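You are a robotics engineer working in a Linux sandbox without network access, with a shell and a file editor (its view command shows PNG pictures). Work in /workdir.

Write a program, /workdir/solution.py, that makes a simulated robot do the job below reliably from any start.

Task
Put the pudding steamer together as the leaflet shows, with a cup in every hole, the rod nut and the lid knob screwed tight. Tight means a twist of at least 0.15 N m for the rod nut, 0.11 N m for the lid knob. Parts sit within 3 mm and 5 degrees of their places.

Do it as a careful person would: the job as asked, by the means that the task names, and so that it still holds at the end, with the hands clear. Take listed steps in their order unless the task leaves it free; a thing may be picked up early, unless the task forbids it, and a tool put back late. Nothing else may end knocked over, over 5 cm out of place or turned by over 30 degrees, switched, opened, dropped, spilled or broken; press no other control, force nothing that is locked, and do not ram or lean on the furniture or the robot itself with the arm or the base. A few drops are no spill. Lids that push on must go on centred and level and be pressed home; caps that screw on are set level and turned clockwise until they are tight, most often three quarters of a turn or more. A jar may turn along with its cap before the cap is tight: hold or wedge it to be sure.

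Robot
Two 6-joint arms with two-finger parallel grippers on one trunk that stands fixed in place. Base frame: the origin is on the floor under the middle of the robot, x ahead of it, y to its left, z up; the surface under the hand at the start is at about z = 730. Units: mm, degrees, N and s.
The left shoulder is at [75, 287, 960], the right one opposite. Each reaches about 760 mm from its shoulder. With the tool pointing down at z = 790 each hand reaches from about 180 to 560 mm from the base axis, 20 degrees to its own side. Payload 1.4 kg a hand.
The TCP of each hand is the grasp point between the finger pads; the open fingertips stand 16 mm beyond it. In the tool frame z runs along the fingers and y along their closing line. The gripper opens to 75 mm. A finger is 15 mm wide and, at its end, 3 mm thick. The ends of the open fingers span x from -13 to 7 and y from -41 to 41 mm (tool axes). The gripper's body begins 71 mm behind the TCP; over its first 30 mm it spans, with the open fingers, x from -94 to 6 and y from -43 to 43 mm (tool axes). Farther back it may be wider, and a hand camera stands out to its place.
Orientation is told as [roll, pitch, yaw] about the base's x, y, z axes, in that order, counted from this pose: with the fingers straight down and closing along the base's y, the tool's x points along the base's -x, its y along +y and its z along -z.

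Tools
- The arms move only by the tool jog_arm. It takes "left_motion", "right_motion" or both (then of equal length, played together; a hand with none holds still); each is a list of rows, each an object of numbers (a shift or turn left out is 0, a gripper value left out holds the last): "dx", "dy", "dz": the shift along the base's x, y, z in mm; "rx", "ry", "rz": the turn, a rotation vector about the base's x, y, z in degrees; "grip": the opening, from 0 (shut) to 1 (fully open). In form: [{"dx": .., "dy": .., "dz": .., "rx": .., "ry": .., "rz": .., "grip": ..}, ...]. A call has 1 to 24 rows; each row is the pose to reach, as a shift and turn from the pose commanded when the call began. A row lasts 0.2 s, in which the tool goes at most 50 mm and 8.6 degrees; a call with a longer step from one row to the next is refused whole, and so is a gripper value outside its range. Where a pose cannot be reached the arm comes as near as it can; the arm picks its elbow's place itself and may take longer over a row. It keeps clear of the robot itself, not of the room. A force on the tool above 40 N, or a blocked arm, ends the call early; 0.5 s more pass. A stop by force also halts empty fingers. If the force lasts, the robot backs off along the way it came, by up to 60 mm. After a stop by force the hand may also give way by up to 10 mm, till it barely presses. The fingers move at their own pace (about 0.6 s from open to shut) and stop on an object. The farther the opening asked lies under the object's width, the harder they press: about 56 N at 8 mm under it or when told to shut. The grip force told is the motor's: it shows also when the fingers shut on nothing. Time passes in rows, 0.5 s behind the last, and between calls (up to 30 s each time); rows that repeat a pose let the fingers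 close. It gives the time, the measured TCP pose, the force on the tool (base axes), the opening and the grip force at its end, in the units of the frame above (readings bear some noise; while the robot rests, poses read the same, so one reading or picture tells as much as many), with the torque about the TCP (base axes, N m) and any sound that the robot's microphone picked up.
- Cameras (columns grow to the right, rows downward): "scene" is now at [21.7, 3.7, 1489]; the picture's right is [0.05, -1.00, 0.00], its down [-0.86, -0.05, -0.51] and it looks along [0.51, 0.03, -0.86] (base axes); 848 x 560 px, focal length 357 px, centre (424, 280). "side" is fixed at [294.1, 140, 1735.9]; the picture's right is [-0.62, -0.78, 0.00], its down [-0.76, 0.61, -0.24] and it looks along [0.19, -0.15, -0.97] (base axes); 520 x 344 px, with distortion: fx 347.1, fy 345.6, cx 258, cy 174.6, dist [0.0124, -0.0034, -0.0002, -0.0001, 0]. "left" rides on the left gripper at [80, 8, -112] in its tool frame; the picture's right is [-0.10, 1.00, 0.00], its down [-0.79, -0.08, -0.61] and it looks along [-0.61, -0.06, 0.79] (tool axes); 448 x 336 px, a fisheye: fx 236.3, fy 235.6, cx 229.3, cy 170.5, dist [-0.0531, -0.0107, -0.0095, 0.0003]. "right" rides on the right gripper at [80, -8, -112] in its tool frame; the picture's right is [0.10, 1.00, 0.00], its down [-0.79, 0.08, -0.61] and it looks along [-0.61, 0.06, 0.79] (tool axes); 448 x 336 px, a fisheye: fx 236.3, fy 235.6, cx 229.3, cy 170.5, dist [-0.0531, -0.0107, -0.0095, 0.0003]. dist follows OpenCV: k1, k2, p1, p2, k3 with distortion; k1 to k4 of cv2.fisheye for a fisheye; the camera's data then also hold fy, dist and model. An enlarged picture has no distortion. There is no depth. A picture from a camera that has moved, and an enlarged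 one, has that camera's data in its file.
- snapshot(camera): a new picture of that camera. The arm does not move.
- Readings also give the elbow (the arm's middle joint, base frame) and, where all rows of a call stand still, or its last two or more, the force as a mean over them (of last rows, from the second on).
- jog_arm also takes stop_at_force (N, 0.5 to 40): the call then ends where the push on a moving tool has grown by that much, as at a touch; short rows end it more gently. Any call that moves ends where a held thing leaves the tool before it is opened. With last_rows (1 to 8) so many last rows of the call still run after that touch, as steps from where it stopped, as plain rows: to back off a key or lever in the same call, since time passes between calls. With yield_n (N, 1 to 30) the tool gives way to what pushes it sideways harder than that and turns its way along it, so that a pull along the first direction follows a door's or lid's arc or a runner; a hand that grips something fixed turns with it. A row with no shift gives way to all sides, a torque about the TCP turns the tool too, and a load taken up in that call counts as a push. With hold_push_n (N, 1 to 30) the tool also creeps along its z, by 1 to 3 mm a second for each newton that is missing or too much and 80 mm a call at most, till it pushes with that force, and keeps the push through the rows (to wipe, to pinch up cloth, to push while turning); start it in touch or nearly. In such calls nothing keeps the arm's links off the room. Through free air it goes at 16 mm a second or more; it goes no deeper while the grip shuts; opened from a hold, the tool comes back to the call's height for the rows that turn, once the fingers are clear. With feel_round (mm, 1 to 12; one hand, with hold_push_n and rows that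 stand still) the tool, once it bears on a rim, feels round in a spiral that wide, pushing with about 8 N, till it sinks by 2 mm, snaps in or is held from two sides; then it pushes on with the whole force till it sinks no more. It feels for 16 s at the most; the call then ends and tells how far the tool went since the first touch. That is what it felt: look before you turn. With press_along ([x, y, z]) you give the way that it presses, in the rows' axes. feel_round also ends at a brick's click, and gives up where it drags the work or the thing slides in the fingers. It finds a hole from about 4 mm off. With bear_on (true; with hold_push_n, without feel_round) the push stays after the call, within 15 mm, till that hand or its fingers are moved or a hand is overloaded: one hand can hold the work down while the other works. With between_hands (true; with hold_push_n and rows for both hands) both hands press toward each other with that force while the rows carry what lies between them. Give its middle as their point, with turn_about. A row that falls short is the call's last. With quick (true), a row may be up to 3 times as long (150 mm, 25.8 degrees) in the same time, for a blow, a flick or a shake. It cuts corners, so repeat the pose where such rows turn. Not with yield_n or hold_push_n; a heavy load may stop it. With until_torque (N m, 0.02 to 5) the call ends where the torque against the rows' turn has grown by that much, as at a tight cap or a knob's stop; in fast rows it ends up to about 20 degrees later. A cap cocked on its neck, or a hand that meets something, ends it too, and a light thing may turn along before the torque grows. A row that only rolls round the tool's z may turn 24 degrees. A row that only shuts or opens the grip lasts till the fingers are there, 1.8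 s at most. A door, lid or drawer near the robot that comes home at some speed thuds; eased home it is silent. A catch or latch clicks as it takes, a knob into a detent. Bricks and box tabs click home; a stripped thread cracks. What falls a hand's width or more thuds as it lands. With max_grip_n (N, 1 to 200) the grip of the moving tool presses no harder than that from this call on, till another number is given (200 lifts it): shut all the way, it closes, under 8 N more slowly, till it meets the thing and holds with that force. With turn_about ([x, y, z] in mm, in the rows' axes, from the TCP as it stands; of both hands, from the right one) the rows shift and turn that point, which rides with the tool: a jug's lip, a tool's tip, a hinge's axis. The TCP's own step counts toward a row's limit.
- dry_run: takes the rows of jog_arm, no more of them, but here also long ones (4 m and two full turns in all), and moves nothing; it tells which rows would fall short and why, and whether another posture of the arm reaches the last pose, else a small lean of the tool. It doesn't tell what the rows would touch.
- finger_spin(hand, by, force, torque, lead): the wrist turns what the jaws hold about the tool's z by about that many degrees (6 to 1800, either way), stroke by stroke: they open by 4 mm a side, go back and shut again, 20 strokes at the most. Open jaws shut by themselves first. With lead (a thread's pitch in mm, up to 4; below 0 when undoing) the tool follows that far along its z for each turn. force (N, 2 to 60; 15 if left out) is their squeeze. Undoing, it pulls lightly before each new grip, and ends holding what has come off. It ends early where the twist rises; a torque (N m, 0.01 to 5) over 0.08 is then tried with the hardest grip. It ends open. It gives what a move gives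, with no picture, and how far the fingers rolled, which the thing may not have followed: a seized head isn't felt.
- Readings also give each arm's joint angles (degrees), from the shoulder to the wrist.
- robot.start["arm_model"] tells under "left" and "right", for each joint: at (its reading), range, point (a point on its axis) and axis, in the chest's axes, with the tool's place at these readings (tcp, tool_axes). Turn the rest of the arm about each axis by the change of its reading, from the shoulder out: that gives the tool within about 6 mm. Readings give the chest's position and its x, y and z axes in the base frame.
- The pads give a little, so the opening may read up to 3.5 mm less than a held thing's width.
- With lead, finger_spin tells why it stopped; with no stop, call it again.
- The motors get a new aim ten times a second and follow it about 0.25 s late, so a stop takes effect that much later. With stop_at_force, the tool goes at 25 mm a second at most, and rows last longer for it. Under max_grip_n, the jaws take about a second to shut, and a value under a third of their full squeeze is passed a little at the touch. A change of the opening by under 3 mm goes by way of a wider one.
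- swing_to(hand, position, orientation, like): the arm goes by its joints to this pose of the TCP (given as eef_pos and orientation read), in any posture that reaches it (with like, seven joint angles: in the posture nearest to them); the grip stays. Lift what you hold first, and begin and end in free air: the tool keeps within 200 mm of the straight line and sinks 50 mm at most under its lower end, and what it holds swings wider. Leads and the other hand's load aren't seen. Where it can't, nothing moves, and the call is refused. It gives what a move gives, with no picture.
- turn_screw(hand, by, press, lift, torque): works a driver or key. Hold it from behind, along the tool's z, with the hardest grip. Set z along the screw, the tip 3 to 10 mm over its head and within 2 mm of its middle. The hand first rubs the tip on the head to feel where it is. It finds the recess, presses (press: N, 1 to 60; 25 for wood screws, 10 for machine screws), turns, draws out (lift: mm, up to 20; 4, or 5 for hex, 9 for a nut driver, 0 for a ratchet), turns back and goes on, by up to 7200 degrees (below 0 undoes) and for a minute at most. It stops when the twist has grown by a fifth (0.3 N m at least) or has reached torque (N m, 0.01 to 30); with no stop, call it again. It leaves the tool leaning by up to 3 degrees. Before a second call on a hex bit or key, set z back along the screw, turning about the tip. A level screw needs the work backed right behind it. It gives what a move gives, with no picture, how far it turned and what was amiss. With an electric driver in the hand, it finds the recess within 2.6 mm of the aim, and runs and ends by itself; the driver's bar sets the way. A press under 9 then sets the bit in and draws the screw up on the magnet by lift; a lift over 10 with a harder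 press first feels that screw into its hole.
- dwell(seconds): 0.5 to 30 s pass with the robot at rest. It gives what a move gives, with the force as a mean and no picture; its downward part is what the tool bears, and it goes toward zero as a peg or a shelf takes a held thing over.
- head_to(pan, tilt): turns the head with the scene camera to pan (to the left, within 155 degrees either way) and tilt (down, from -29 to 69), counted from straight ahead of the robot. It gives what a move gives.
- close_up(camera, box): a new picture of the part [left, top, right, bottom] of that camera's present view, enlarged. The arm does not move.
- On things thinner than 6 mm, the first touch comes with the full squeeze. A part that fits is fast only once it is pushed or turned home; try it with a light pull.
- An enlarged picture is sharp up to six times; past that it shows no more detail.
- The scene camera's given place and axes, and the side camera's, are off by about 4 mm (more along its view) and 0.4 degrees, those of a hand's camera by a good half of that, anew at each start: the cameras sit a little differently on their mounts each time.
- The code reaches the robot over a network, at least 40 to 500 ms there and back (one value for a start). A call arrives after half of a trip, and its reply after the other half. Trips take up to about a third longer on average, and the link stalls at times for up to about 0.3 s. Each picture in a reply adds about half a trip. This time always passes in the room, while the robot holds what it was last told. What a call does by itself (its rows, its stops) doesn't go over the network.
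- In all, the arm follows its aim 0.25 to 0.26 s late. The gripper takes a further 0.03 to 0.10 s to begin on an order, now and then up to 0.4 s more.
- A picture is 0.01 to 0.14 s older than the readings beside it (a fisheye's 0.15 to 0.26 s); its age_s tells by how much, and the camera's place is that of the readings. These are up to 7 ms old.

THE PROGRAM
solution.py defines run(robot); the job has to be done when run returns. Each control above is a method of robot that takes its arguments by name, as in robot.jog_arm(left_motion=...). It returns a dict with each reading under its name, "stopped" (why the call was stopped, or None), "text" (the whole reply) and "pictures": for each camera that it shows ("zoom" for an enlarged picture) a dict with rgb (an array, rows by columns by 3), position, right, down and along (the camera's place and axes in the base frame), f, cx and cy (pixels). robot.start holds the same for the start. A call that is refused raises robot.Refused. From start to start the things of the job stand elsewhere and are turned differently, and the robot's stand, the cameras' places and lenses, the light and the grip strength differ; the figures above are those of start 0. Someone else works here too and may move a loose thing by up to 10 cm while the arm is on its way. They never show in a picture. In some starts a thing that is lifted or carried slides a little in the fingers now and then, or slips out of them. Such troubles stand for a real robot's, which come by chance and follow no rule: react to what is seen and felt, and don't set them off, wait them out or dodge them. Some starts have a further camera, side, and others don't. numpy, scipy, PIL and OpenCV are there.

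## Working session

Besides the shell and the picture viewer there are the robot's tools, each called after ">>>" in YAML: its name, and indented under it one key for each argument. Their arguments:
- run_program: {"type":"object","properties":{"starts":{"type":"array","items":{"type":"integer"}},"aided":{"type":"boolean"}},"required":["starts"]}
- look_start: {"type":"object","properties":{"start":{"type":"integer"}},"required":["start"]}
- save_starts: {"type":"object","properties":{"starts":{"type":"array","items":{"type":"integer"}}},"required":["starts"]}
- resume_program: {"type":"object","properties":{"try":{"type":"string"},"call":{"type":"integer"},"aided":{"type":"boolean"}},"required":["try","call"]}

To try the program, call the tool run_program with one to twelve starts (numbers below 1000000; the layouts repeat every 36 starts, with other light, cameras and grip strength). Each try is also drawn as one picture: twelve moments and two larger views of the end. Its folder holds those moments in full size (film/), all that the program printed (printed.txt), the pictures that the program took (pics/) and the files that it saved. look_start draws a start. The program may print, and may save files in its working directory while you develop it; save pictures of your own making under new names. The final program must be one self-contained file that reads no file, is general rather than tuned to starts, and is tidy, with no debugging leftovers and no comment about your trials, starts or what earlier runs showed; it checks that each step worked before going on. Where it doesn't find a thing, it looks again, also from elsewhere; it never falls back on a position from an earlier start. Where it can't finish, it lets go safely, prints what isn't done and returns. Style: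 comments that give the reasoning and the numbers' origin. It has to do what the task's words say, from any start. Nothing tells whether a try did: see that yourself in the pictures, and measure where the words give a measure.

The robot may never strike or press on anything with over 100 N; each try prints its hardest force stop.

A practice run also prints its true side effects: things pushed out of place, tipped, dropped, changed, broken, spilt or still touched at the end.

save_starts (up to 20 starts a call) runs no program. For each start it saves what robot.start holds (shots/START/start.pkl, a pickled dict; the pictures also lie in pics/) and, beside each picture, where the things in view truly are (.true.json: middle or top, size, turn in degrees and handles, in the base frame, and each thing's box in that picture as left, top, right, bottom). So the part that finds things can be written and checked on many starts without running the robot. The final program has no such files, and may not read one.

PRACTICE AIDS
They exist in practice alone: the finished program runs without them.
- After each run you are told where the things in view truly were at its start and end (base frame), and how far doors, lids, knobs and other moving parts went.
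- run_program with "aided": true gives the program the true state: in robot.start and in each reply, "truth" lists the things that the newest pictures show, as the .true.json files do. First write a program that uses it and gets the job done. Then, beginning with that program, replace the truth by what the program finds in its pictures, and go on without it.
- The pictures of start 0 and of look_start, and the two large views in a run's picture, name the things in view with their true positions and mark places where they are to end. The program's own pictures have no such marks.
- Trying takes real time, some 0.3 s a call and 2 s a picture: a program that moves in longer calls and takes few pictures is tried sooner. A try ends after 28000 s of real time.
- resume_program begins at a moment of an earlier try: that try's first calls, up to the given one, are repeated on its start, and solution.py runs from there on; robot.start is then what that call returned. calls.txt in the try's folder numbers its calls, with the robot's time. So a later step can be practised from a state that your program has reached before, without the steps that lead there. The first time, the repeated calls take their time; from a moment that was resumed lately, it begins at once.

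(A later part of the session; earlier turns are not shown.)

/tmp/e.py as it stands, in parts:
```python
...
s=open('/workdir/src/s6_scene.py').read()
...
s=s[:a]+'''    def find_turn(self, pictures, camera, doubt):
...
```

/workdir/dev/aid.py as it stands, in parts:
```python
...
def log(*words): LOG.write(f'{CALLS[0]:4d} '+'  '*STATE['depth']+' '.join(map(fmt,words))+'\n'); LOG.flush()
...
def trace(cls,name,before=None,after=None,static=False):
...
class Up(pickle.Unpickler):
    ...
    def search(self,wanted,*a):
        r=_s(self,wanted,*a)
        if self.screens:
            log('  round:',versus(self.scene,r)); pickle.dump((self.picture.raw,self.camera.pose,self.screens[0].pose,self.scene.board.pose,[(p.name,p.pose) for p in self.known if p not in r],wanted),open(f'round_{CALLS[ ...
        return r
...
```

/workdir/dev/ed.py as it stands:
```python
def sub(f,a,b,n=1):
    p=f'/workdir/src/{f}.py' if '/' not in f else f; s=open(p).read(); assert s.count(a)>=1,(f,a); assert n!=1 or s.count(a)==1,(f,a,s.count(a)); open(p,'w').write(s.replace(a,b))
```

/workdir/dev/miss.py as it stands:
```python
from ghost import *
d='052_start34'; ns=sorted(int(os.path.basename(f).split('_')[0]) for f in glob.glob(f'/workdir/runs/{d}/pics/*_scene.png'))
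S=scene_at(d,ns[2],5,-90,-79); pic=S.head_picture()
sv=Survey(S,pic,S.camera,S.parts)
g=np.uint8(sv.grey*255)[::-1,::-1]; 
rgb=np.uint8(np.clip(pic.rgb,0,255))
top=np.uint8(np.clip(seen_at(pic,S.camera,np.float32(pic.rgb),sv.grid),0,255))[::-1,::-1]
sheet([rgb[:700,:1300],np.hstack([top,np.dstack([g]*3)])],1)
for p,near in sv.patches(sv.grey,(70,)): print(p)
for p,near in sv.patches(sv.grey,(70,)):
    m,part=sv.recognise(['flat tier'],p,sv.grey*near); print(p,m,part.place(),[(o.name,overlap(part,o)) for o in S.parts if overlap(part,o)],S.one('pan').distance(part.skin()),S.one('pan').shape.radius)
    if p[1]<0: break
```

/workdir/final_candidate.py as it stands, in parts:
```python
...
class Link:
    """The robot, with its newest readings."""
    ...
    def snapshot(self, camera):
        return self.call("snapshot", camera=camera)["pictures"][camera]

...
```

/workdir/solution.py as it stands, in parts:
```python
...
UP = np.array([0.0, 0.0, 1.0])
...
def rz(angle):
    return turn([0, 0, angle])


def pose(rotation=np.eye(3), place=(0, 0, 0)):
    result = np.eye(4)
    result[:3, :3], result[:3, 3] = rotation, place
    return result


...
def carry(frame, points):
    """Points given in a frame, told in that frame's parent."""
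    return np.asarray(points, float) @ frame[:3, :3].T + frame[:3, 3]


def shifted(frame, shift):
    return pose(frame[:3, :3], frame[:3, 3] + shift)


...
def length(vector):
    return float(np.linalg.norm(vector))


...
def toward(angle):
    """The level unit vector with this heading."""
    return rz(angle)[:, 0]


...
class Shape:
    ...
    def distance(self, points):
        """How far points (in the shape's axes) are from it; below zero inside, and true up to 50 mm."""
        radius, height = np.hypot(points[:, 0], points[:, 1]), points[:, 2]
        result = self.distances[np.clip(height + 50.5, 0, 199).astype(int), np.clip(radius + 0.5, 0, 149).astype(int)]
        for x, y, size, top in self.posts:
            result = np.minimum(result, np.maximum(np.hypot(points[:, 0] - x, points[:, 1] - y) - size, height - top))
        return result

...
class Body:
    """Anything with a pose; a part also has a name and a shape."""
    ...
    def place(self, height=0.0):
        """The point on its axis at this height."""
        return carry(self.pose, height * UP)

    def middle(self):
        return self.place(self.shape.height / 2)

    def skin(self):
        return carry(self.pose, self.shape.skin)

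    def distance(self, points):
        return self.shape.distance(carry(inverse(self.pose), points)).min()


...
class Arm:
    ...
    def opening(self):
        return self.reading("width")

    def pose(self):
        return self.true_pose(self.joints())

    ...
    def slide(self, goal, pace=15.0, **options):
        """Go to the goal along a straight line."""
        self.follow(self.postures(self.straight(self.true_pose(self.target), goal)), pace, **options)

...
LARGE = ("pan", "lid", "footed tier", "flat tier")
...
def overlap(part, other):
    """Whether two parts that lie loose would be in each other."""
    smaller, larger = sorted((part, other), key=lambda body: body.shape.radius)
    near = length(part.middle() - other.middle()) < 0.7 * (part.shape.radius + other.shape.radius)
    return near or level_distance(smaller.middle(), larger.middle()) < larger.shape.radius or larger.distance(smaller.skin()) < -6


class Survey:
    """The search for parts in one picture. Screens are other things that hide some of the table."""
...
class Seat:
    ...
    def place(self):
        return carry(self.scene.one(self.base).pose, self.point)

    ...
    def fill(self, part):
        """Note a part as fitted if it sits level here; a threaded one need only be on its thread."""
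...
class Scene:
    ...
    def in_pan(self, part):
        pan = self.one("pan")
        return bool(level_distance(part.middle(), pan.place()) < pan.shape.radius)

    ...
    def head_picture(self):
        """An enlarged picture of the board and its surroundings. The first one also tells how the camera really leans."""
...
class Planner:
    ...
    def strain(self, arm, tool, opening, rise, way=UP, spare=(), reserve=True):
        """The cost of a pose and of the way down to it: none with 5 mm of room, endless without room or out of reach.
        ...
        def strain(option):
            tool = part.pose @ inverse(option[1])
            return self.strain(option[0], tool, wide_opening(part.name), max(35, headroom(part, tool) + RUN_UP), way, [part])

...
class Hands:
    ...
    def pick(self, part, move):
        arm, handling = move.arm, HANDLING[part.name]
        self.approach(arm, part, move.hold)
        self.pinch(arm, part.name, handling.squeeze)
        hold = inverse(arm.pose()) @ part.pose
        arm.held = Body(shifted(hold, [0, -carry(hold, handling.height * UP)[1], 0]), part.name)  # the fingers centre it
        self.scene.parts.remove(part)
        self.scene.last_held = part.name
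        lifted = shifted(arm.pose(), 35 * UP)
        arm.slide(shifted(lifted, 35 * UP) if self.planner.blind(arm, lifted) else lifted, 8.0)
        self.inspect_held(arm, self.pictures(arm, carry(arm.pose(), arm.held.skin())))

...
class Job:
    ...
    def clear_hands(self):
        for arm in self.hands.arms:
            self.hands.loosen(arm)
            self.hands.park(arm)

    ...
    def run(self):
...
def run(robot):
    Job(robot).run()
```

```bash
cd /workdir; cat src/s7_planner.py; sed -n 150,255p src/s4_arm.py
```

```text
# ======================================================================================
# Planning: which arm pinches a part, from which side, and by way of which spot if it
# lies on its side or cannot go straight to its seat.
# ======================================================================================

PINCH = np.array([1.0, 0.0, 9.0])  # the middle of the pads' ends, in the tool's axes; they reach 8 mm deeper

HOVER = 25.0  # from this height over the first gate, the camera sees past the held part
RUN_UP = 12.0  # a travel ends this far above the place where the hand is to land
FIRST_TURN = 90.0  # a threaded part is turned this far before it is first let go

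# A way to take a part: its pose in the tool's axes and, on a detour, where it is let go and how it then rests.
Move = namedtuple("Move", "cost arm hold goal rest", defaults=(None, None))


def cheapest(options, *checks):
    """Options, given with a cost, in the order of their full cost. Each check adds to it, and runs only when it matters."""
    heap = [(cost, index, 0, option) for index, (cost, option) in enumerate(options)]
    heapq.heapify(heap)
    while heap and heap[0][0] < np.inf:
        cost, index, passed, option = heapq.heappop(heap)
        if passed == len(checks):
            yield cost, option
        else:
            heapq.heappush(heap, (cost + checks[passed](option), index, passed + 1, option))


def standing(part):
    return lean_of(part.pose) < 45


def way_off(part):
    """The way along which the fingers come and go: the part's own axis, unless it lies on its side."""
    axis = part.pose[:3, 2]
    return axis * np.sign(axis[2]) if abs(axis[2]) > 0.7 else UP


def pinching(point, axes):
    return pose(axes, point - axes @ PINCH)


def headroom(part, tool):
    """How far the fingers must be drawn back from this pose to clear the part's top by 8 mm."""
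    return (part.skin() @ way_off(part)).max() - carry(tool, PINCH) @ way_off(part) + 16


def upright_pitch(hold):
    """The tool's pitch at which a part that is held like this stands upright."""
    return np.degrees(np.arctan2(-hold[0, 2], -hold[2, 2]))


def wide_opening(name):
    return min(HANDLING[name].width + 16, 66)


def narrow_opening(name):
    return HANDLING[name].width + 8


class Planner:
    def __init__(self, scene, arms):
        self.scene, self.arms = scene, arms
        self.attempt, self.failures = None, []  # the last grip as (arm, part's name, tool's axes), and those that ended in trouble
        self.movable = ["nut", "knob"]  # what may still be moved out of the pan's way

    def strain(self, arm, tool, opening, rise, way=UP, spare=(), reserve=True):
        """The cost of a pose and of the way down to it: none with 5 mm of room, endless without room or out of reach.
        A plan keeps some of both in reserve, as the part will sit a little differently in the fingers."""
        top = shifted(tool, rise * way)
        if not arm.reaches(tool, top, margin=3 if reserve else 0.5):
            return np.inf
        points = carry(tool, Gripper(opening).points())
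        points = np.concatenate([points + height * way for height in (0, 12, 30)])
        room = self.scene.distance(points, spare)
        if room <= (0 if reserve else -3):
            return np.inf
        stretched = not arm.reaches(shifted(top, 10 * unit(top[:3, 3] - arm.shoulder)), margin=5)
        return 2 * max(0, 5 - room) + 3 * np.clip(5 - self.scene.room_beside(points), 0, 5) + 4 * stretched + 5 * self.blind(arm, tool)

    def blind(self, arm, tool):
        """Whether the robot's own shelf hides what is between the fingers from the hand's camera."""
        return self.scene.room_at_robot(carry(tool, np.linspace(arm.mount[:3, 3], [25, 0, 16], 30))) < 2

    def distrust(self, arm, name, axes):
        """The cost of a grip's being like those that ended in trouble, so that the next try goes another way."""
        return sum(1 + 3 * np.exp(-(length(turn_of(axes @ failed.T)) / 25) ** 2)
                   for *which, failed in self.failures if which == [arm, name])

    @staticmethod
    def awkwardness(arm, point, yaw, pitch):
        """An arm is surest near its shoulder, with its hand pointing away from it and a little forward."""
        return abs(pitch - 12) / 8 + abs(wrap(yaw - heading(point - arm.shoulder))) / 30 + level_distance(point, arm.shoulder) / 200

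    def grips(self, part, *checks, rise=0):
        """The ways to pinch a part, the easiest first, as (cost, (arm, hold))."""
        lean, way, height = lean_of(part.pose), way_off(part), HANDLING[part.name].height + rise
        lying = 45 <= lean <= 135
        if lean >= 45:  # on its side or on its head, a part is pinched farther from its top
            height = min(height, part.shape.height - (4.5 if lying else 10))
        options = []
        for arm, pitch, lift in itertools.product(self.arms, range(-35, 56, 5), (0, 3)):
            if lying:
                yaws = heading(part.pose[:3, 2]) + np.array([0, 180])
            else:
                yaws = heading(part.place() - arm.shoulder) + np.arange(-105, 106, 15)
            for yaw in yaws:
                tool = pinching(part.place(height) + lift * way, swing(UP, way) @ tool_axes(yaw, pitch))
                cost = self.awkwardness(arm, part.place(), yaw, pitch) + lift + self.distrust(arm, part.name, tool[:3, :3])
                options.append((cost, (arm, inverse(tool) @ part.pose)))

        def strain(option):
            tool = part.pose @ inverse(option[1])
            return self.strain(option[0], tool, wide_opening(part.name), max(35, headroom(part, tool) + RUN_UP), way, [part])

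        return cheapest(options, strain, *checks)

    def delivery(self, arm, hold, seat, spare=(), reserve=True):
        """The cost of bringing a part that is held like this to its seat, and the turn it should have there."""
        place, sweep = seat.place(), FIRST_TURN * (seat.name in THREADS)
        ahead = heading(place - arm.shoulder) - heading(inverse(hold)[:3, 1]) + 90 + sweep / 2  # the tool then points outward
        yaws = ahead + np.arange(-90, 91, 15) if seat.yaws() is None else seat.yaws()

        def strain(yaw):
            first, last = (pose(rz(angle), place) @ inverse(hold) for angle in (yaw, yaw - sweep))
            if not arm.reaches(last, shifted(last, 46 * UP), margin=3 if reserve else 0.5):
                return np.inf
            return self.strain(arm, first, narrow_opening(seat.name), HANDLING[seat.name].gates[0][0] + HOVER + RUN_UP, UP, spare, reserve)

        # Beyond 40 degrees of pitch the camera sees a small part edge-on, and can hardly tell how far away it is.
        edge_on = 2 * max(0, upright_pitch(hold) - 40) * (seat.name in THREADS)
        return next(cheapest([(edge_on + abs(wrap(yaw - ahead)) / 30, yaw) for yaw in yaws], strain), (np.inf, None))

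    def direct(self, part, seat):
        """The best move straight to the seat, or None."""
        known = {}

        def delivery(option):
            arm, hold = option
            key = (arm, *np.round(hold[:3, 2:] if seat.yaws() is None else hold, 2).ravel())  # a round part's turn is all one
            if key not in known:
                known[key] = self.delivery(arm, hold, seat, [part])[0] + level_distance(seat.place(), arm.shoulder) / 200
            return known[key]

        return next((Move(cost, *option) for cost, option in self.grips(part, delivery)), None) if standing(part) else None

    def spots(self, arm, name, spare, reserved=()):
        """Free places on the board for a part, well apart, each with a cost: they should be roomy and handy for the arm."""
        radius, others = SHAPES[name].radius, [self.scene.board, *reserved] + [part for part in self.scene.parts if part not in spare]
        margin = min(radius + 25, 70)
        options, found = [], []
        for point in level_grid(self.scene.board.pose, margin - BOARD_HALF[0], BOARD_HALF[0] - margin, BOARD_HALF[1] - margin, 20.0).reshape(-1, 3):
            rim = point + [radius * toward(angle) + height * UP for angle in range(0, 360, 30) for height in (5, 24)]
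            room = min(part.distance(np.r_[rim, [point + 5 * UP]]) for part in others)
            if room > 12:
                options.append((abs(level_distance(point, arm.shoulder) - 400) / 50 + max(0, 45 - room) / 10, point))
        for cost, point in cheapest(options):
            if all(level_distance(point, other) > 50 for _, other in found):
                found.append((cost, point))
        return found[:12]

    def set_downs(self, arm, name, hold, spots, lying, spare=()):
        """Ways to put a held part down, upright or on its side, the easiest first.
        Let go at up to half its tipping angle, a small part rocks upright."""
        shape = SHAPES[name]
        upright = upright_pitch(hold)
        tipping = np.degrees(np.arctan2(shape.outline[1, 0], 0.55 * shape.height))
        leans = [] if lying else [(0, 0)]
        if name in LEANS:
            leans += [(LEANS[name][0], 0), (95, 3)] if lying else [(tipping / 4, 1), (tipping / 2, 2)]
        options = []
        for (lean, extra), (cost, spot), aside in itertools.product(leans, spots, range(-90, 91, 30)):
            yaw, pitch = heading(spot - arm.shoulder) + aside, upright - np.sign(upright) * lean
            if -40 < pitch < 56:
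                final = upright - np.sign(upright) * LEANS[name][0] if lying else upright
                goal, rest = (resting(shape, tool_axes(yaw, angle) @ hold[:3, :3], spot) for angle in (pitch, final))
                options.append((cost + extra + self.awkwardness(arm, spot, yaw, pitch), (goal, rest)))

        def strain(option):
            return self.strain(arm, option[0] @ inverse(hold), wide_opening(name), 45, spare=spare)

        return (Move(cost, arm, hold, *option) for cost, option in cheapest(options, strain))

    def detour(self, part, seat, steps=1):
        """The first of so many moves that end with the part upright on a spot from which it can go to its seat, or None."""
        spots = {arm: self.spots(arm, part.name, [part]) for arm in self.arms}

        def moves(cost, arm, hold):
            return (move._replace(cost=cost + move.cost) for move in self.set_downs(arm, part.name, hold, spots[arm], steps > 1, [part]))

        start, tried = part.pose, set()
        try:
            for move in heapq.merge(*(moves(cost, *option) for cost, option in self.grips(part)), key=lambda move: move.cost):
                key = tuple(np.round(move.rest[:3, 2:], 1).ravel())
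                if key not in tried:
                    tried.add(key)
                    part.pose = move.rest
                    onward = self.detour(part, seat, steps - 1) if steps > 1 else self.direct(part, seat)
                    part.pose = start
                    if onward:
                        return move._replace(cost=move.cost + onward.cost)
                    if len(tried) > 8:
                        break
        finally:
            part.pose = start
        return None

    def choose(self, seat):
        """The part to take next for a seat, and how. One that has got into the pan is in the way, and goes first."""
        parts = [part for part in self.scene.loose() if part.name == seat.name]
        if not parts:
            raise Trouble(f"a {seat.name} has not been found")
        parts = [part for part in parts if self.scene.in_pan(part)] or parts
        moves = [(move, part) for part in parts for move in [self.direct(part, seat)] if move]
        for steps, part in itertools.product((1, 2), sorted(parts, key=lambda part: lean_of(part.pose))):
            if any(move.cost < 20 * steps for move, _ in moves):  # each set-down on a detour adds about this much
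                break
            moves += [(move, part) for move in [self.detour(part, seat, steps)] if move]
        if not moves:
            self.scene.ruled_out += [(part.name, part.middle()) for part in parts]  # perhaps it is a mirage
            raise Trouble(f"no arm can bring the {seat.name} to its seat")
        return min(moves, key=lambda entry: entry[0].cost)

    def strokes(self, part):
        """The arm, the pitch and the half of the sweep for turning a threaded part. The farther the hand leans, the less it can push."""
        point = part.place(HANDLING[part.name].height)

        def strain(option):
            arm, pitch, half = option
            tools = [pinching(point, tool_axes(heading(point - arm.shoulder) + aside, pitch)) for aside in np.linspace(-half, half, 5)]
            cost = max(self.strain(arm, tool, wide_opening(part.name), 42, spare=[part]) for tool in tools)
            if cost < np.inf:
                cost += max(0, 0.9 * THREADS[part.name].firm_push - arm.most_push(arm.joints_for(tools[3])))
            return cost + self.distrust(arm, part.name, tools[-1][:3, :3])

        options = [((70 - half) / 8 + abs(pitch - 12) / 8 + level_distance(point, arm.shoulder) / 200, (arm, pitch, half))
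                   for arm, pitch, half in itertools.product(self.arms, range(0, 51, 5), range(70, 20, -10))]
        for _, option in cheapest(options, strain):
            return option
        raise Trouble(f"no arm can turn the {part.name}")

    def crank(self, angle):
        """The cup, the arm and the hold with which to turn the flat tier so far."""
        tier = self.scene.one("flat tier")

        def options(cup):
            def strain(option):
                tool = turned(cup.pose, rz(angle), tier.place()) @ inverse(option[1])
                return self.strain(option[0], tool, wide_opening("cup"), 40, spare=self.scene.stack())

            return ((cost, cup, *option) for cost, option in self.grips(cup, strain))

        for _, *choice in heapq.merge(*map(options, self.scene.load_of(tier)[1:]), key=lambda entry: entry[0]):
            return choice
        raise Trouble("no arm can turn the flat tier")

    def in_way(self, shift):
        """What the pan would come within 12 mm of, if it slid so far."""
        pan = self.scene.one("pan")
        body = np.r_[pan.skin(), carry(pan.pose, pan.shape.edges[:, PLACE])]
        points = np.concatenate([body + share * shift for share in np.linspace(0, 1, 2 + int(length(shift) / 8))])
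        return [part for part in [self.scene.board] + self.scene.loose() if part.distance(points) < min(12, part.distance(body) - 1)]

    def pull(self):
        """How far to slide the pan so that it is handy for both arms. Beyond 540 mm from its shoulder a hand has to
        lean so far forward that it hardly gets over the pan's rim, and cannot push hard. Cups in the way will soon
        be gone; the nut and the knob are wanted last, so it may pay to move them."""
        pan, board = self.scene.one("pan"), self.scene.board

        def cost(shift):
            near, far = sorted(level_distance(pan.place() + shift, arm.shoulder) for arm in self.arms)
            return max(0, near - 510) + 0.3 * max(0, far - 560) + 0.1 * length(shift) + 15 * (length(shift) > 0)

        def hindrance(shift):
            if length(shift) and (abs(carry(inverse(board.pose), pan.place() + shift)[:2]) > BOARD_HALF - 60).any():
                return np.inf
            return sum(20 if part.name in self.movable else np.inf for part in self.in_way(shift))

        shifts = [np.array([x, y, 0.0]) for x in range(-240, 1, 10) for y in range(-150, 151, 10)]
        return next(cheapest([(cost(shift), shift) for shift in shifts], hindrance))[1]

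    def clearing(self, part, shift):
        """A move that takes a part out of the pan's way. Each part gets only one."""
        self.movable.remove(part.name)
        way = [Body(shifted(self.scene.one("pan").pose, share * shift), "pan") for share in (0.25, 0.5, 0.75, 1)]
        spots = {arm: self.spots(arm, part.name, [part], way) for arm in self.arms}
        for lying, (_, (arm, hold)) in itertools.product((False, True), itertools.islice(self.grips(part), 20)):
            for move in self.set_downs(arm, part.name, hold, spots[arm], lying, [part]):
                return move
        raise Trouble(f"the {part.name} cannot be moved out of the pan's way")
        self.seen_at = joints
        now = self.true_pose(joints, self.errors)
        slopes = np.array([step_between(now, self.true_pose(joints, self.errors + 0.05 * change)) / 0.05
                           for change in np.eye(len(self.errors))]).T
        return now, slopes @ self.doubt @ slopes.T, slopes

    def learn(self, slopes, before, step, after):
        """Take in that the tool was seen a step from where it was expected, and its covariance shrank."""
        gain = self.doubt @ slopes.T @ np.linalg.inv(before)
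        self.errors = self.errors + gain @ step
        self.doubt = self.doubt - gain @ (before - after) @ gain.T

    # ---- moving ----

    def give(self, joints):
        """The degrees by which each joint gives way when the tool presses down with 1 N."""
        tool, points, axes = self.chain(joints)
        return np.r_[0, -np.cross(axes, tool[:3, 3] - points)[:, 2]] / 1000 / STIFFNESS

    def most_push(self, joints):
        return MOST_LAG / abs(self.give(joints)).max()

    def send(self, aims, grip=None, **options):
        """Command these read poses, one a row, or more rows where a step is longer than a row may be."""
        poses = []
        for start, end in zip([self.aim] + aims, aims):
            step = step_between(start, end)
            count = 1 + int(max(length(step[:3]) / 48, length(step[3:]) / 8.4))
            poses += [nudged(start, step * (k + 1) / count) for k in range(count)]
        for first in range(0, len(poses), 24):
            rows = [dict(zip(("dx", "dy", "dz", "rx", "ry", "rz"), step_between(self.aim, aim).tolist()))
                    for aim in poses[first:first + 24]]
            if grip is not None:
                rows[min(1, len(rows) - 1)]["grip"] = float(np.clip(grip / FULL_OPENING, 0, 1))
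            reply = self.link.call("jog_arm", **{f"{self.name}_motion": rows}, **options)
            self.aim = poses[first + len(rows) - 1]
            why = reply["stopped"] or reply.get(f"{self.name} hand out of reach, approached as far as the arm can")
            if why:
                self.aim, self.target, self.way = self.read(), self.joints(), np.zeros(6)
                raise Trouble(f"the {self.name} arm stopped: {why}")

    def follow(self, postures, pace=35.0, grip=None, press=0.0, **options):
        """Go by the joints through these postures, at up to pace mm and 7.5 degrees a row, pressing down with so many N.
        Each joint is commanded ahead by its friction lag."""
        aims = []
        for end in postures:
            step = step_between(self.chain(self.target)[0], self.chain(end)[0])
            count = 1 + int(max(length(step[:3]) / pace, length(step[3:]) / 7.5, abs(end - self.target).max() / 7.5))
            self.way = np.clip(self.way + (end - self.target) / FRICTION_LAG, -1, 1)
            for joints in np.linspace(self.target, end, count + 1)[1:]:
                lead = self.way * FRICTION_LAG + min(press, self.most_push(joints)) * self.give(joints)
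                aims.append(self.chain(joints + lead)[0])
            self.target = end
        # The last pose goes twice, to be at rest for a picture; none is taken under a hard push.
        self.send(aims + aims[-1:] * int(press < 10), grip, **options)

    def postures(self, goals):
        postures = [self.joints_for(goal) for goal in goals]
        if any(joints is None for joints in postures):
            raise Trouble(f"the {self.name} arm cannot reach {np.round(goals[-1][:3, 3])}")
        return postures

    @staticmethod
    def straight(start, goal):
        step = step_between(start, goal)
        count = 1 + int(max(length(step[:3]) / 15, length(step[3:]) / 7))
        return [nudged(start, step * (k + 1) / count) for k in range(count)]

    def slide(self, goal, pace=15.0, **options):
        """Go to the goal along a straight line."""
        self.follow(self.postures(self.straight(self.true_pose(self.target), goal)), pace, **options)

    def miss(self):
        """The step from where the tool was sent to where it is."""
        return step_between(self.chain(self.target)[0], self.read())

    def trim(self, share=1.0):
        """In free air, take the miss as a fault of the command: the weight of a load, or a call that was cut short."""
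        self.aim = nudged(self.aim, share * self.miss())

    def sink(self, goal, pace):
        """Go down to the goal. Friction leaves the hand up to 8 mm short in some postures; a touch would show as a force."""
        self.slide(goal, pace)
        if self.miss()[2] > 2.5 and self.reading("force")[2] < 4:
            self.trim(0.9)
            self.slide(goal, pace)

    def land(self, goal, tolerance=1.5, tries=4, point=(0, 0, 0)):
        """Bring a point of the tool to rest at its goal in free air. Returns by how far it missed, sideways.
        Each try arrives from above, as the joints only get over their sticking with a run-up."""
        end, above = self.postures([goal, shifted(goal, 8 * UP)])
        run_up = np.where(above - end < -0.1, -1, 1) * np.maximum(abs(above - end), 2.5 * FRICTION_LAG)
        for attempt in range(tries):
            self.follow([end + run_up, end + run_up, end + run_up / 2, end], 7.0)
            gap = carry(self.pose(), point) - carry(goal, point)
            if length(gap) > (12 if attempt else 30):
                raise Trouble(f"the {self.name} hand is held up {length(gap):.0f} mm from its goal")
            if length(gap[:2]) < tolerance and abs(gap[2]) < 1 + tolerance:
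                break
            self.trim(1.0 if length(gap) > 2.5 else 0.6)
        return length(gap[:2])

    def grip(self, opening, force=200.0, press=0.0):
        """Open or shut the fingers, in a row of their own, which lasts till they are there. Before that, the
        command gives up its lead, or the jolt would let the joints creep on."""
        self.send([self.chain(self.target + press * self.give(self.target))[0]] * 3, opening, max_grip_n=force)
```

```bash
cd /workdir/dev; python3 - <<'E'
from ed import sub
sub('s5_survey','''    """Whether two parts that lie loose would be in each other."""
    smaller, larger = sorted((part, other), key=lambda body: body.shape.radius)
    near = length(part.middle() - other.middle()) < 0.7 * (part.shape.radius + other.shape.radius)
    return near or level_distance''','''    """Whether a part that is found would be in one that is known. A large one may reach over or under its neighbours,
    as the footed tier's plate and the pan's handles stand clear of the board."""
    smaller, larger = sorted((part, other), key=lambda body: body.shape.radius)
    near = length(part.middle() - other.middle()) < 0.7 * (part.shape.radius + other.shape.radius)
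    if part.name in LARGE:
        return near and other.name in LARGE
    return near or level_distance''')
sub('s7_planner','''    def strokes(self, part):''','''    def way_out(self, arm):
        """The shortest level step that takes a part just pinched on the board out from under the pan's handles,
        or from under anything else that it would catch on its way up."""
        tool = arm.pose()

        def room(shift):
            return np.array([part.distance(carry(tool, arm.held.skin()) + shift) for part in [self.scene.board] + self.scene.parts])

        if room(0)[1:].min() < 3:
            for shift in (distance * toward(angle) for distance in range(5, 70, 5) for angle in range(0, 360, 15)):
                free = room(shift).min() > 7 and (room(shift / 2) > np.minimum(room(0), 3) - 1).all()
                if free and self.strain(arm, shifted(tool, shift), arm.opening(), 35, reserve=False) < np.inf:
                    return shift
        return np.zeros(3)

    def strokes(self, part):''')
sub('s8_hands','''        lifted = shifted(arm.pose(), 35 * UP)
        arm.slide(shifted(lifted''','''        aside = np.zeros(3) if self.scene.in_pan(part) else self.planner.way_out(arm)
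        lifted = shifted(arm.pose(), aside + 35 * UP)
        if aside.any():
            arm.slide(shifted(arm.pose(), aside + 6 * UP), 5.0)
        arm.slide(shifted(lifted''')
E
python3 miss.py | tail -1
grep -n -E "^(2[2-5][0-9]) " ../runs/052_start34/calls.txt | tr '\n' ';'
cat > /workdir/dev/mid34.py <<'E'
# resume stub: the lower tier is filled, the tube is on
from aid import *
def mid_run(robot):
    trace(Planner,'way_out',None,lambda r,P,arm:(r,))
    job=Job(robot); S=job.scene; job.clear_hands(); pic=S.head_picture()
    S.parts=Survey(S,pic,S.camera,[]).search(['pan'])
    for seat in S.seats[:5]:
        p=Body(pose(rz(-79+90 if 'tier' in seat.name else 0),seat.place()),seat.name); S.parts.append(p); assert seat.fill(p)
    job.left_to_do=lambda:[s for s in S.seats[:7] if not s.done]
    try: job.run()
    except Exception: log(traceback.format_exc()); raise
E
printf "import sys; sys.path.insert(0,'/workdir/dev')\nfrom mid34 import *\ndef run(robot): mid_run(robot)\n" > /workdir/solution.py
```

```text
[ 560.29 -101.41  742.  ] 0.8252850770950317 [ 558.81 -101.38  742.  ] [] -9.08400149513406 81.0
220:220 326.8 s jog_arm;221:221 326.9 s snapshot;222:222 327.1 s close_up;223:223 327.2 s close_up;224:224 327.4 s close_up;225:225 327.6 s close_up;226:226 337.5 s jog_arm;227:227 337.6 s snapshot;228:228 345.4 s jog_arm;229:229 345.5 s snapshot;230:230 353.3 s jog_arm;231:231 353.4 s snapshot;232:232 361.0 s jog_arm;233:233 361.1 s snapshot;234:234 367.5 s jog_arm;235:235 371.9 s jog_arm;236:236 372.1 s snapshot;237:237 378.5 s jog_arm;238:238 378.6 s snapshot;239:239 385.8 s jog_arm;240:240 385.9 s snapshot;241:241 392.4 s jog_arm;242:242 392.4 s snapshot;243:243 396.7 s jog_arm;244:244 397.9 s jog_arm;245:245 401.3 s jog_arm;246:246 401.4 s snapshot;247:247 401.7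 s close_up;248:248 401.8 s close_up;249:249 402.0 s close_up;250:250 402.1 s close_up;251:251 412.1 s jog_arm;252:252 412.2 s snapshot;253:253 419.7 s jog_arm;254:254 419.8 s snapshot;255:255 427.9 s jog_arm;256:256 427.9 s snapshot;257:257 435.8 s jog_arm;258:258 435.9 s snapshot;259:259 442.2 s jog_arm;
```

```bash
cd /workdir; sed -n 20,85p src/s4_arm.py; ls shots | tr '\n' ' '
```

```text
LOCAL = slice(-6, None)  # what no joint error explains holds only near the posture in which it was seen


class Link:
    """The robot, with its newest readings."""

    def __init__(self, robot):
        self.robot, self.readings = robot, robot.start

    def call(self, control, **arguments):
        try:
            reply = getattr(self.robot, control)(**arguments)
        except self.robot.Refused as refusal:
            raise Trouble(f"{control} was refused: {refusal}") from None
        if "left_eef_pos" in reply:
            self.readings = reply
        return reply

    def snapshot(self, camera):
        return self.call("snapshot", camera=camera)["pictures"][camera]

    def close_up(self, camera, box):
        return self.call("close_up", camera=camera, box=[int(edge) for edge in box])["pictures"]["zoom"]


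class Arm:
    def __init__(self, link, name):
        self.link, self.name, self.side = link, name, 1 if name == "left" else -1
        self.shoulder = np.array(link.readings["chest position"]) + [60, 300 * self.side, 0]
        self.aim = self.read()  # the pose last commanded, from which a call's rows are counted
        self.target, self.way = self.joints(), np.zeros(6)  # the posture it was meant to give; how each joint last turned
        self.errors, self.doubt = USUAL_ERRORS.copy(), np.diag(ERROR_SPREAD ** 2)
        self.seen_at = self.joints()
        self.mount = inverse(self.aim) @ Picture(link.readings["pictures"][name]).pose  # the camera, in the tool's axes
        self.held = None  # the part in the fingers, with its pose in the tool's axes
        self.calibrated = False

    # ---- readings ----

    def reading(self, what):
        return self.link.readings[f"{self.name}_{what}"]

    def read(self):
        roll, pitch, yaw = self.reading("orientation")
        return pose(rz(yaw) @ ry(pitch) @ rx(roll) @ DOWN, self.reading("eef_pos"))

    def joints(self):
        joints = self.inverse_kinematics(self.read())
        return np.delete(self.reading("joint angles"), 2) if joints is None else joints

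    def opening(self):
        return self.reading("width")

    def pose(self):
        return self.true_pose(self.joints())

    # ---- kinematics ----

    def chain(self, joints):
        """The tool's pose, and for joints 2 to 6 a point on the axis and the axis."""
        swivel = rz(-self.side * joints[0])
        forward = swivel @ ry(joints[1:4].sum() - 180)
        second = self.shoulder + 20 * swivel[:, 0]
        elbow = second + swivel @ ry(joints[1]) @ (UPPER_ARM * UP)
        fourth = elbow + swivel @ ry(joints[1] + joints[2] - 90) @ FOREARM
        wrist = fourth - WRIST * forward[:, 2]
0 1 10 11 12 13 14 15 16 17 18 19 2 3 4 5 6 7 8 9 
```

```bash
cd /workdir/dev; python3 - <<'E'
from ed import sub
sub('/workdir/dev/mid34.py','''    job=Job(robot);''','''    pics={n:robot.snapshot(camera=n)['pictures'][n] for n in ('left','right')}
    start=dict(robot.start,pictures=pics); init=Link.__init__
    def li(self,r): self.robot,self.readings=r,start
    Link.__init__=li
    job=Job(robot);''')
E
```

```text
(no output)
```

>>> resume_program:
  try: "052_start34"
  call: 220
  aided: true

```text
start 34: the program crashed; ended at 328 s after 7 calls; force stops 0; side effects: none; picture: runs/053_start34/film.png
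truly, at the start (base frame, mm): steamer pan middle [542.0, 32.0, 765.0], turned -90.0 degrees; footed tier middle [375.0, 41.0, 788.0], turned -90.0 degrees; spacer tube middle [258.0, -143.0, 750.0], turned -63.0 degrees; flat tier middle [543.0, -190.0, 750.0], turned -90.0 degrees; pudding cup middle [334.0, 314.0, 758.0], turned 90.0 degrees; pudding cup middle [334.0, 233.0, 758.0], turned 90.0 degrees; pudding cup middle [334.0, 152.0, 758.0], turned 90.0 degrees; pudding cup middle [415.0, 315.0, 758.0], turned 90.0 degrees; pudding cup middle [415.0, 234.0, 758.0], turned 90.0 degrees; pudding cup middle [415.0, 153.0, 758.0], turned 90.0 degrees; domed lid middle [547.0, 254.0, 791.0], turned 90.0 degrees; rod nut middle [302.0, -229.0, 751.0], turned -142.0 degrees; lid knob middle [388.0, -175.0, 756.0], turned 64.0 degrees; steamer board middle [467.0, 32.0, 741.0], turned -90.0 degrees; folded maroon t-shirt middle [485.0, -423.0, 761.0], turned -89.0 degrees; folded grey t-shirt middle [493.0, -418.0, 740.0], turned -91.0 degrees
truly, at the end (base frame, mm): steamer pan middle [506.0, 41.0, 765.0], turned -90.0 degrees; footed tier middle [507.0, 39.0, 791.0], turned -79.0 degrees; spacer tube middle [506.0, 40.0, 790.0], turned -9.0 degrees; flat tier middle [567.0, -103.0, 750.0], turned -90.0 degrees; pudding cup middle [481.0, 69.0, 766.0], turned 28.0 degrees; pudding cup middle [494.0, -1.0, 766.0], turned 25.0 degrees; pudding cup middle [548.0, 47.0, 766.0], turned 106.0 degrees; pudding cup middle [415.0, 315.0, 758.0], turned 90.0 degrees; pudding cup middle [415.0, 234.0, 758.0], turned 90.0 degrees; pudding cup middle [415.0, 153.0, 758.0], turned 90.0 degrees; domed lid middle [547.0, 254.0, 791.0], turned 90.0 degrees; rod nut middle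 [302.0, -229.0, 751.0], turned -142.0 degrees; lid knob middle [388.0, -175.0, 756.0], turned 64.0 degrees; green t-shirt middle [436.0, 490.0, 760.0], its own corners (two of the hem, then the upper outer ends) [[457.0, 535.0, 736.0], [422.0, 483.0, 761.0], [525.0, 579.0, 736.0], [353.0, 520.0, 735.0]], the middle of its top edge [533.0, 410.0, 737.0], 20% lying open; folded maroon t-shirt middle [485.0, -423.0, 761.0], turned -89.0 degrees; folded grey t-shirt middle [493.0, -418.0, 740.0], turned -91.0 degrees
Traceback (most recent call last):
  File "solution.py", line 3, in run
    def run(robot): mid_run(robot)
                    ~~~~~~~^^^^^^^
  File "/workdir/dev/mid34.py", line 14, in mid_run
    try: job.run()
         ~~~~~~~^^
  File "/workdir/src/s9_job.py", line 87, in run
    self.take_stock()
    ~~~~~~~~~~~~~~~^^
  File "/workdir/dev/aid.py", line 103, in take_stock
    def take_stock(self,*a,**k): checkpoint(self,'take_stock'); return _stock(self,*a,**k)
                                 ~~~~~~~~~~^^^^^^^^^^^^^^^^^^^
  File "/workdir/dev/aid.py", line 98, in checkpoint
    log(f'===== {what} clock {STATE["clock"]:.0f} real {time.time()-STATE["t0"]:.0f}'); Pk(open(f'state_{CALLS[0]}.pkl','wb')).dump(job)
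                                                                                        ~~~~~~~~~~~~~~~~~~~~~~~~~~~~~~~~~~~~~~~~~~~^^^^^
AttributeError: Can't get local object 'mid_run.<locals>.<lambda>'
```

```bash
cd /workdir/dev; python3 - <<'E'
from ed import sub
sub('/workdir/dev/mid34.py','job.left_to_do=lambda:[s for s in S.seats[:7] if not s.done]','Job.left_to_do=lambda j:[s for s in S.seats[:6] if not s.done]')
E
```

```text
(no output)
```

>>> resume_program:
  try: "052_start34"
  call: 220
  aided: true

```text
start 34: the program ran to its end; ended at 408 s after 67 calls; force stops 0; side effects: none; picture: runs/054_start34/film.png
truly, at the start (base frame, mm): steamer pan middle [542.0, 32.0, 765.0], turned -90.0 degrees; footed tier middle [375.0, 41.0, 788.0], turned -90.0 degrees; spacer tube middle [258.0, -143.0, 750.0], turned -63.0 degrees; flat tier middle [543.0, -190.0, 750.0], turned -90.0 degrees; pudding cup middle [334.0, 314.0, 758.0], turned 90.0 degrees; pudding cup middle [334.0, 233.0, 758.0], turned 90.0 degrees; pudding cup middle [334.0, 152.0, 758.0], turned 90.0 degrees; pudding cup middle [415.0, 315.0, 758.0], turned 90.0 degrees; pudding cup middle [415.0, 234.0, 758.0], turned 90.0 degrees; pudding cup middle [415.0, 153.0, 758.0], turned 90.0 degrees; domed lid middle [547.0, 254.0, 791.0], turned 90.0 degrees; rod nut middle [302.0, -229.0, 751.0], turned -142.0 degrees; lid knob middle [388.0, -175.0, 756.0], turned 64.0 degrees; steamer board middle [467.0, 32.0, 741.0], turned -90.0 degrees; folded maroon t-shirt middle [485.0, -423.0, 761.0], turned -89.0 degrees; folded grey t-shirt middle [493.0, -418.0, 740.0], turned -91.0 degrees
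truly, at the end (base frame, mm): steamer pan middle [506.0, 41.0, 765.0], turned -90.0 degrees; footed tier middle [508.0, 39.0, 791.0], turned -79.0 degrees; spacer tube middle [507.0, 40.0, 790.0], turned -9.0 degrees; flat tier middle [508.0, 39.0, 819.0], turned -79.0 degrees; pudding cup middle [482.0, 69.0, 766.0], turned 28.0 degrees; pudding cup middle [495.0, -1.0, 766.0], turned 25.0 degrees; pudding cup middle [549.0, 47.0, 766.0], turned 106.0 degrees; pudding cup middle [415.0, 315.0, 758.0], turned 90.0 degrees; pudding cup middle [415.0, 234.0, 758.0], turned 90.0 degrees; pudding cup middle [415.0, 153.0, 758.0], turned 90.0 degrees; domed lid middle [547.0, 254.0, 791.0], turned 90.0 degrees; rod nut middle [302.0, -229.0, 751.0], turned -142.0 degrees; lid knob middle [388.0, -175.0, 756.0], turned 64.0 degrees; green t-shirt middle [436.0, 490.0, 760.0], its own corners (two of the hem, then the upper outer ends) [[457.0, 535.0, 736.0], [422.0, 483.0, 761.0], [525.0, 579.0, 736.0], [353.0, 520.0, 735.0]], the middle of its top edge [533.0, 410.0, 737.0], 20% lying open; folded maroon t-shirt middle [485.0, -423.0, 761.0], turned -89.0 degrees; folded grey t-shirt middle [493.0, -418.0, 740.0], turned -91.0 degrees
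The steamer is put together.
```

```bash
cd /workdir; grep -n -A14 ' pick flat' runs/054_start34/log.txt | cut -c1-220
```

```text
29:  27 pick flat tier [558.8 -101.4 750.0] lean 0.00 r30/0 cost 7.86
30-  28   travel= r30/0 [555.4 -102.8 794.3] miss [-0.7 -1.0 2.2 0.0 -0.1 -0.0]
31-  30   * 0030_013_locate cam [-2.3 -1.9 -5.7 -0.1 0.1 0.1] boar:32:0.97 pan:132:0.86 foot:74:0.65 cup:114:0.68 cup:49:0.69 cup:60:0.73 tube:57:0.42 lid:41:0.78 flat:632:0.87 flat[1.0 0.3 0.0 0.0 0.0 -0.1]
32-  30   look_at= flat[559.7 -101.2 750.0]l0 e[-7.3 1.8 0.0]t0
33-  33   land= approach miss [0.3 -0.4 0.4 -0.1 -0.1 -0.0] F [0.2 0.4 0.3] Tz -0.02 w 32.40
34-  34   slide= sink [556.3 -102.5 762.3] miss [-1.2 -1.5 -0.6 -0.3 0.5 -0.1] F [-0.5 0.1 0.7] Tz -0.03 w 32.40
35-  36   * 0036_014_locate cam [-0.6 -0.2 0.2 -0.0 -0.1 0.1] boar:26:1.00 pan:118:0.92 foot:36:0.58 cup:88:0.55 cup:18:0.61 cup:38:0.79 tube:52:0.46 lid:32:0.62 flat:524:0.83
36-  36   look_at= flat[559.6 -101.9 750.0]l0 e[-7.4 1.1 0.0]t0
37-  37   grip= 0 200 F [-0.1 0.3 -0.5] Tz 0.01 w 15.90
38-  37   way_out= [5.2 -19.3 0.0]
39-  38   slide= pick [560.1 -122.9 768.5] miss [-2.4 -0.0 -4.4 -0.3 0.8 0.2] F [-0.7 -0.6 -1.1] Tz -0.01 w 15.90
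40-  39   slide= pick [560.1 -122.9 797.5] miss [-4.0 -1.1 -6.5 -0.5 1.3 0.1] F [0.3 0.6 -1.0] Tz 0.01 w 15.90
41-  41   * 0041_015_fitted cam [0.0 0.0 0.0 0.0 0.0 0.0] flat:524:0.88
42-  41 put flat tier [500.1 40.2 810.1]
43-  42   travel= r30/-4 [496.1 37.5 894.9] miss [-2.8 -1.7 -4.9 -0.7 0.8 -0.2]
```

```bash
cd /workdir; python3 dev/build.py; cp solution.py /tmp/built_v10.py; rm -rf /tmp/src_v10; cp -r src /tmp/src_v10; diff /tmp/built_v9.py solution.py | head -60; head -c 600 solution.py
```

```text
unused arg edges_from frame
unused arg edges_from eye
undefined set()
2351 lines; longest 149
921c921,922
<     """Whether two parts that lie loose would be in each other."""
---
>     """Whether a part that is found would be in one that is known. A large one may reach over or under its neighbours,
>     as the footed tier's plate and the pan's handles stand clear of the board."""
923a925,926
>     if part.name in LARGE:
>         return near and other.name in LARGE
1607a1611,1625
>     def way_out(self, arm):
>         """The shortest level step that takes a part just pinched on the board out from under the pan's handles,
>         or from under anything else that it would catch on its way up."""
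>         tool = arm.pose()
> 
>         def room(shift):
>             return np.array([part.distance(carry(tool, arm.held.skin()) + shift) for part in [self.scene.board] + self.scene.parts])
> 
>         if room(0)[1:].min() < 3:
>             for shift in (distance * toward(angle) for distance in range(5, 70, 5) for angle in range(0, 360, 15)):
>                 free = room(shift).min() > 7 and (room(shift / 2) > np.minimum(room(0), 3) - 1).all()
>                 if free and self.strain(arm, shifted(tool, shift), arm.opening(), 35, reserve=False) < np.inf:
>                     return shift
>         return np.zeros(3)
> 
1889c1907,1910
<         lifted = shifted(arm.pose(), 35 * UP)
---
>         aside = np.zeros(3) if self.scene.in_pan(part) else self.planner.way_out(arm)
>         lifted = shifted(arm.pose(), aside + 35 * UP)
>         if aside.any():
>             arm.slide(shifted(arm.pose(), aside + 6 * UP), 5.0)
"""Puts the pudding steamer together as its leaflet shows.

The leaflet's order: the footed tier into the pan, three cups, the spacer tube, the flat tier, three
more cups, the rod nut screwed tight, the lid, and the lid knob screwed tight.

The head's camera finds the parts. The arms' readings are far coarser than the fits between the parts,
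so the hand's camera measures the part and its seat before each touch, and checks the result after it.
Whatever goes wrong raises Trouble; the hands then draw back, everything is found anew, and the job
goes on from what is seen.
"""

import heapq
import i
```

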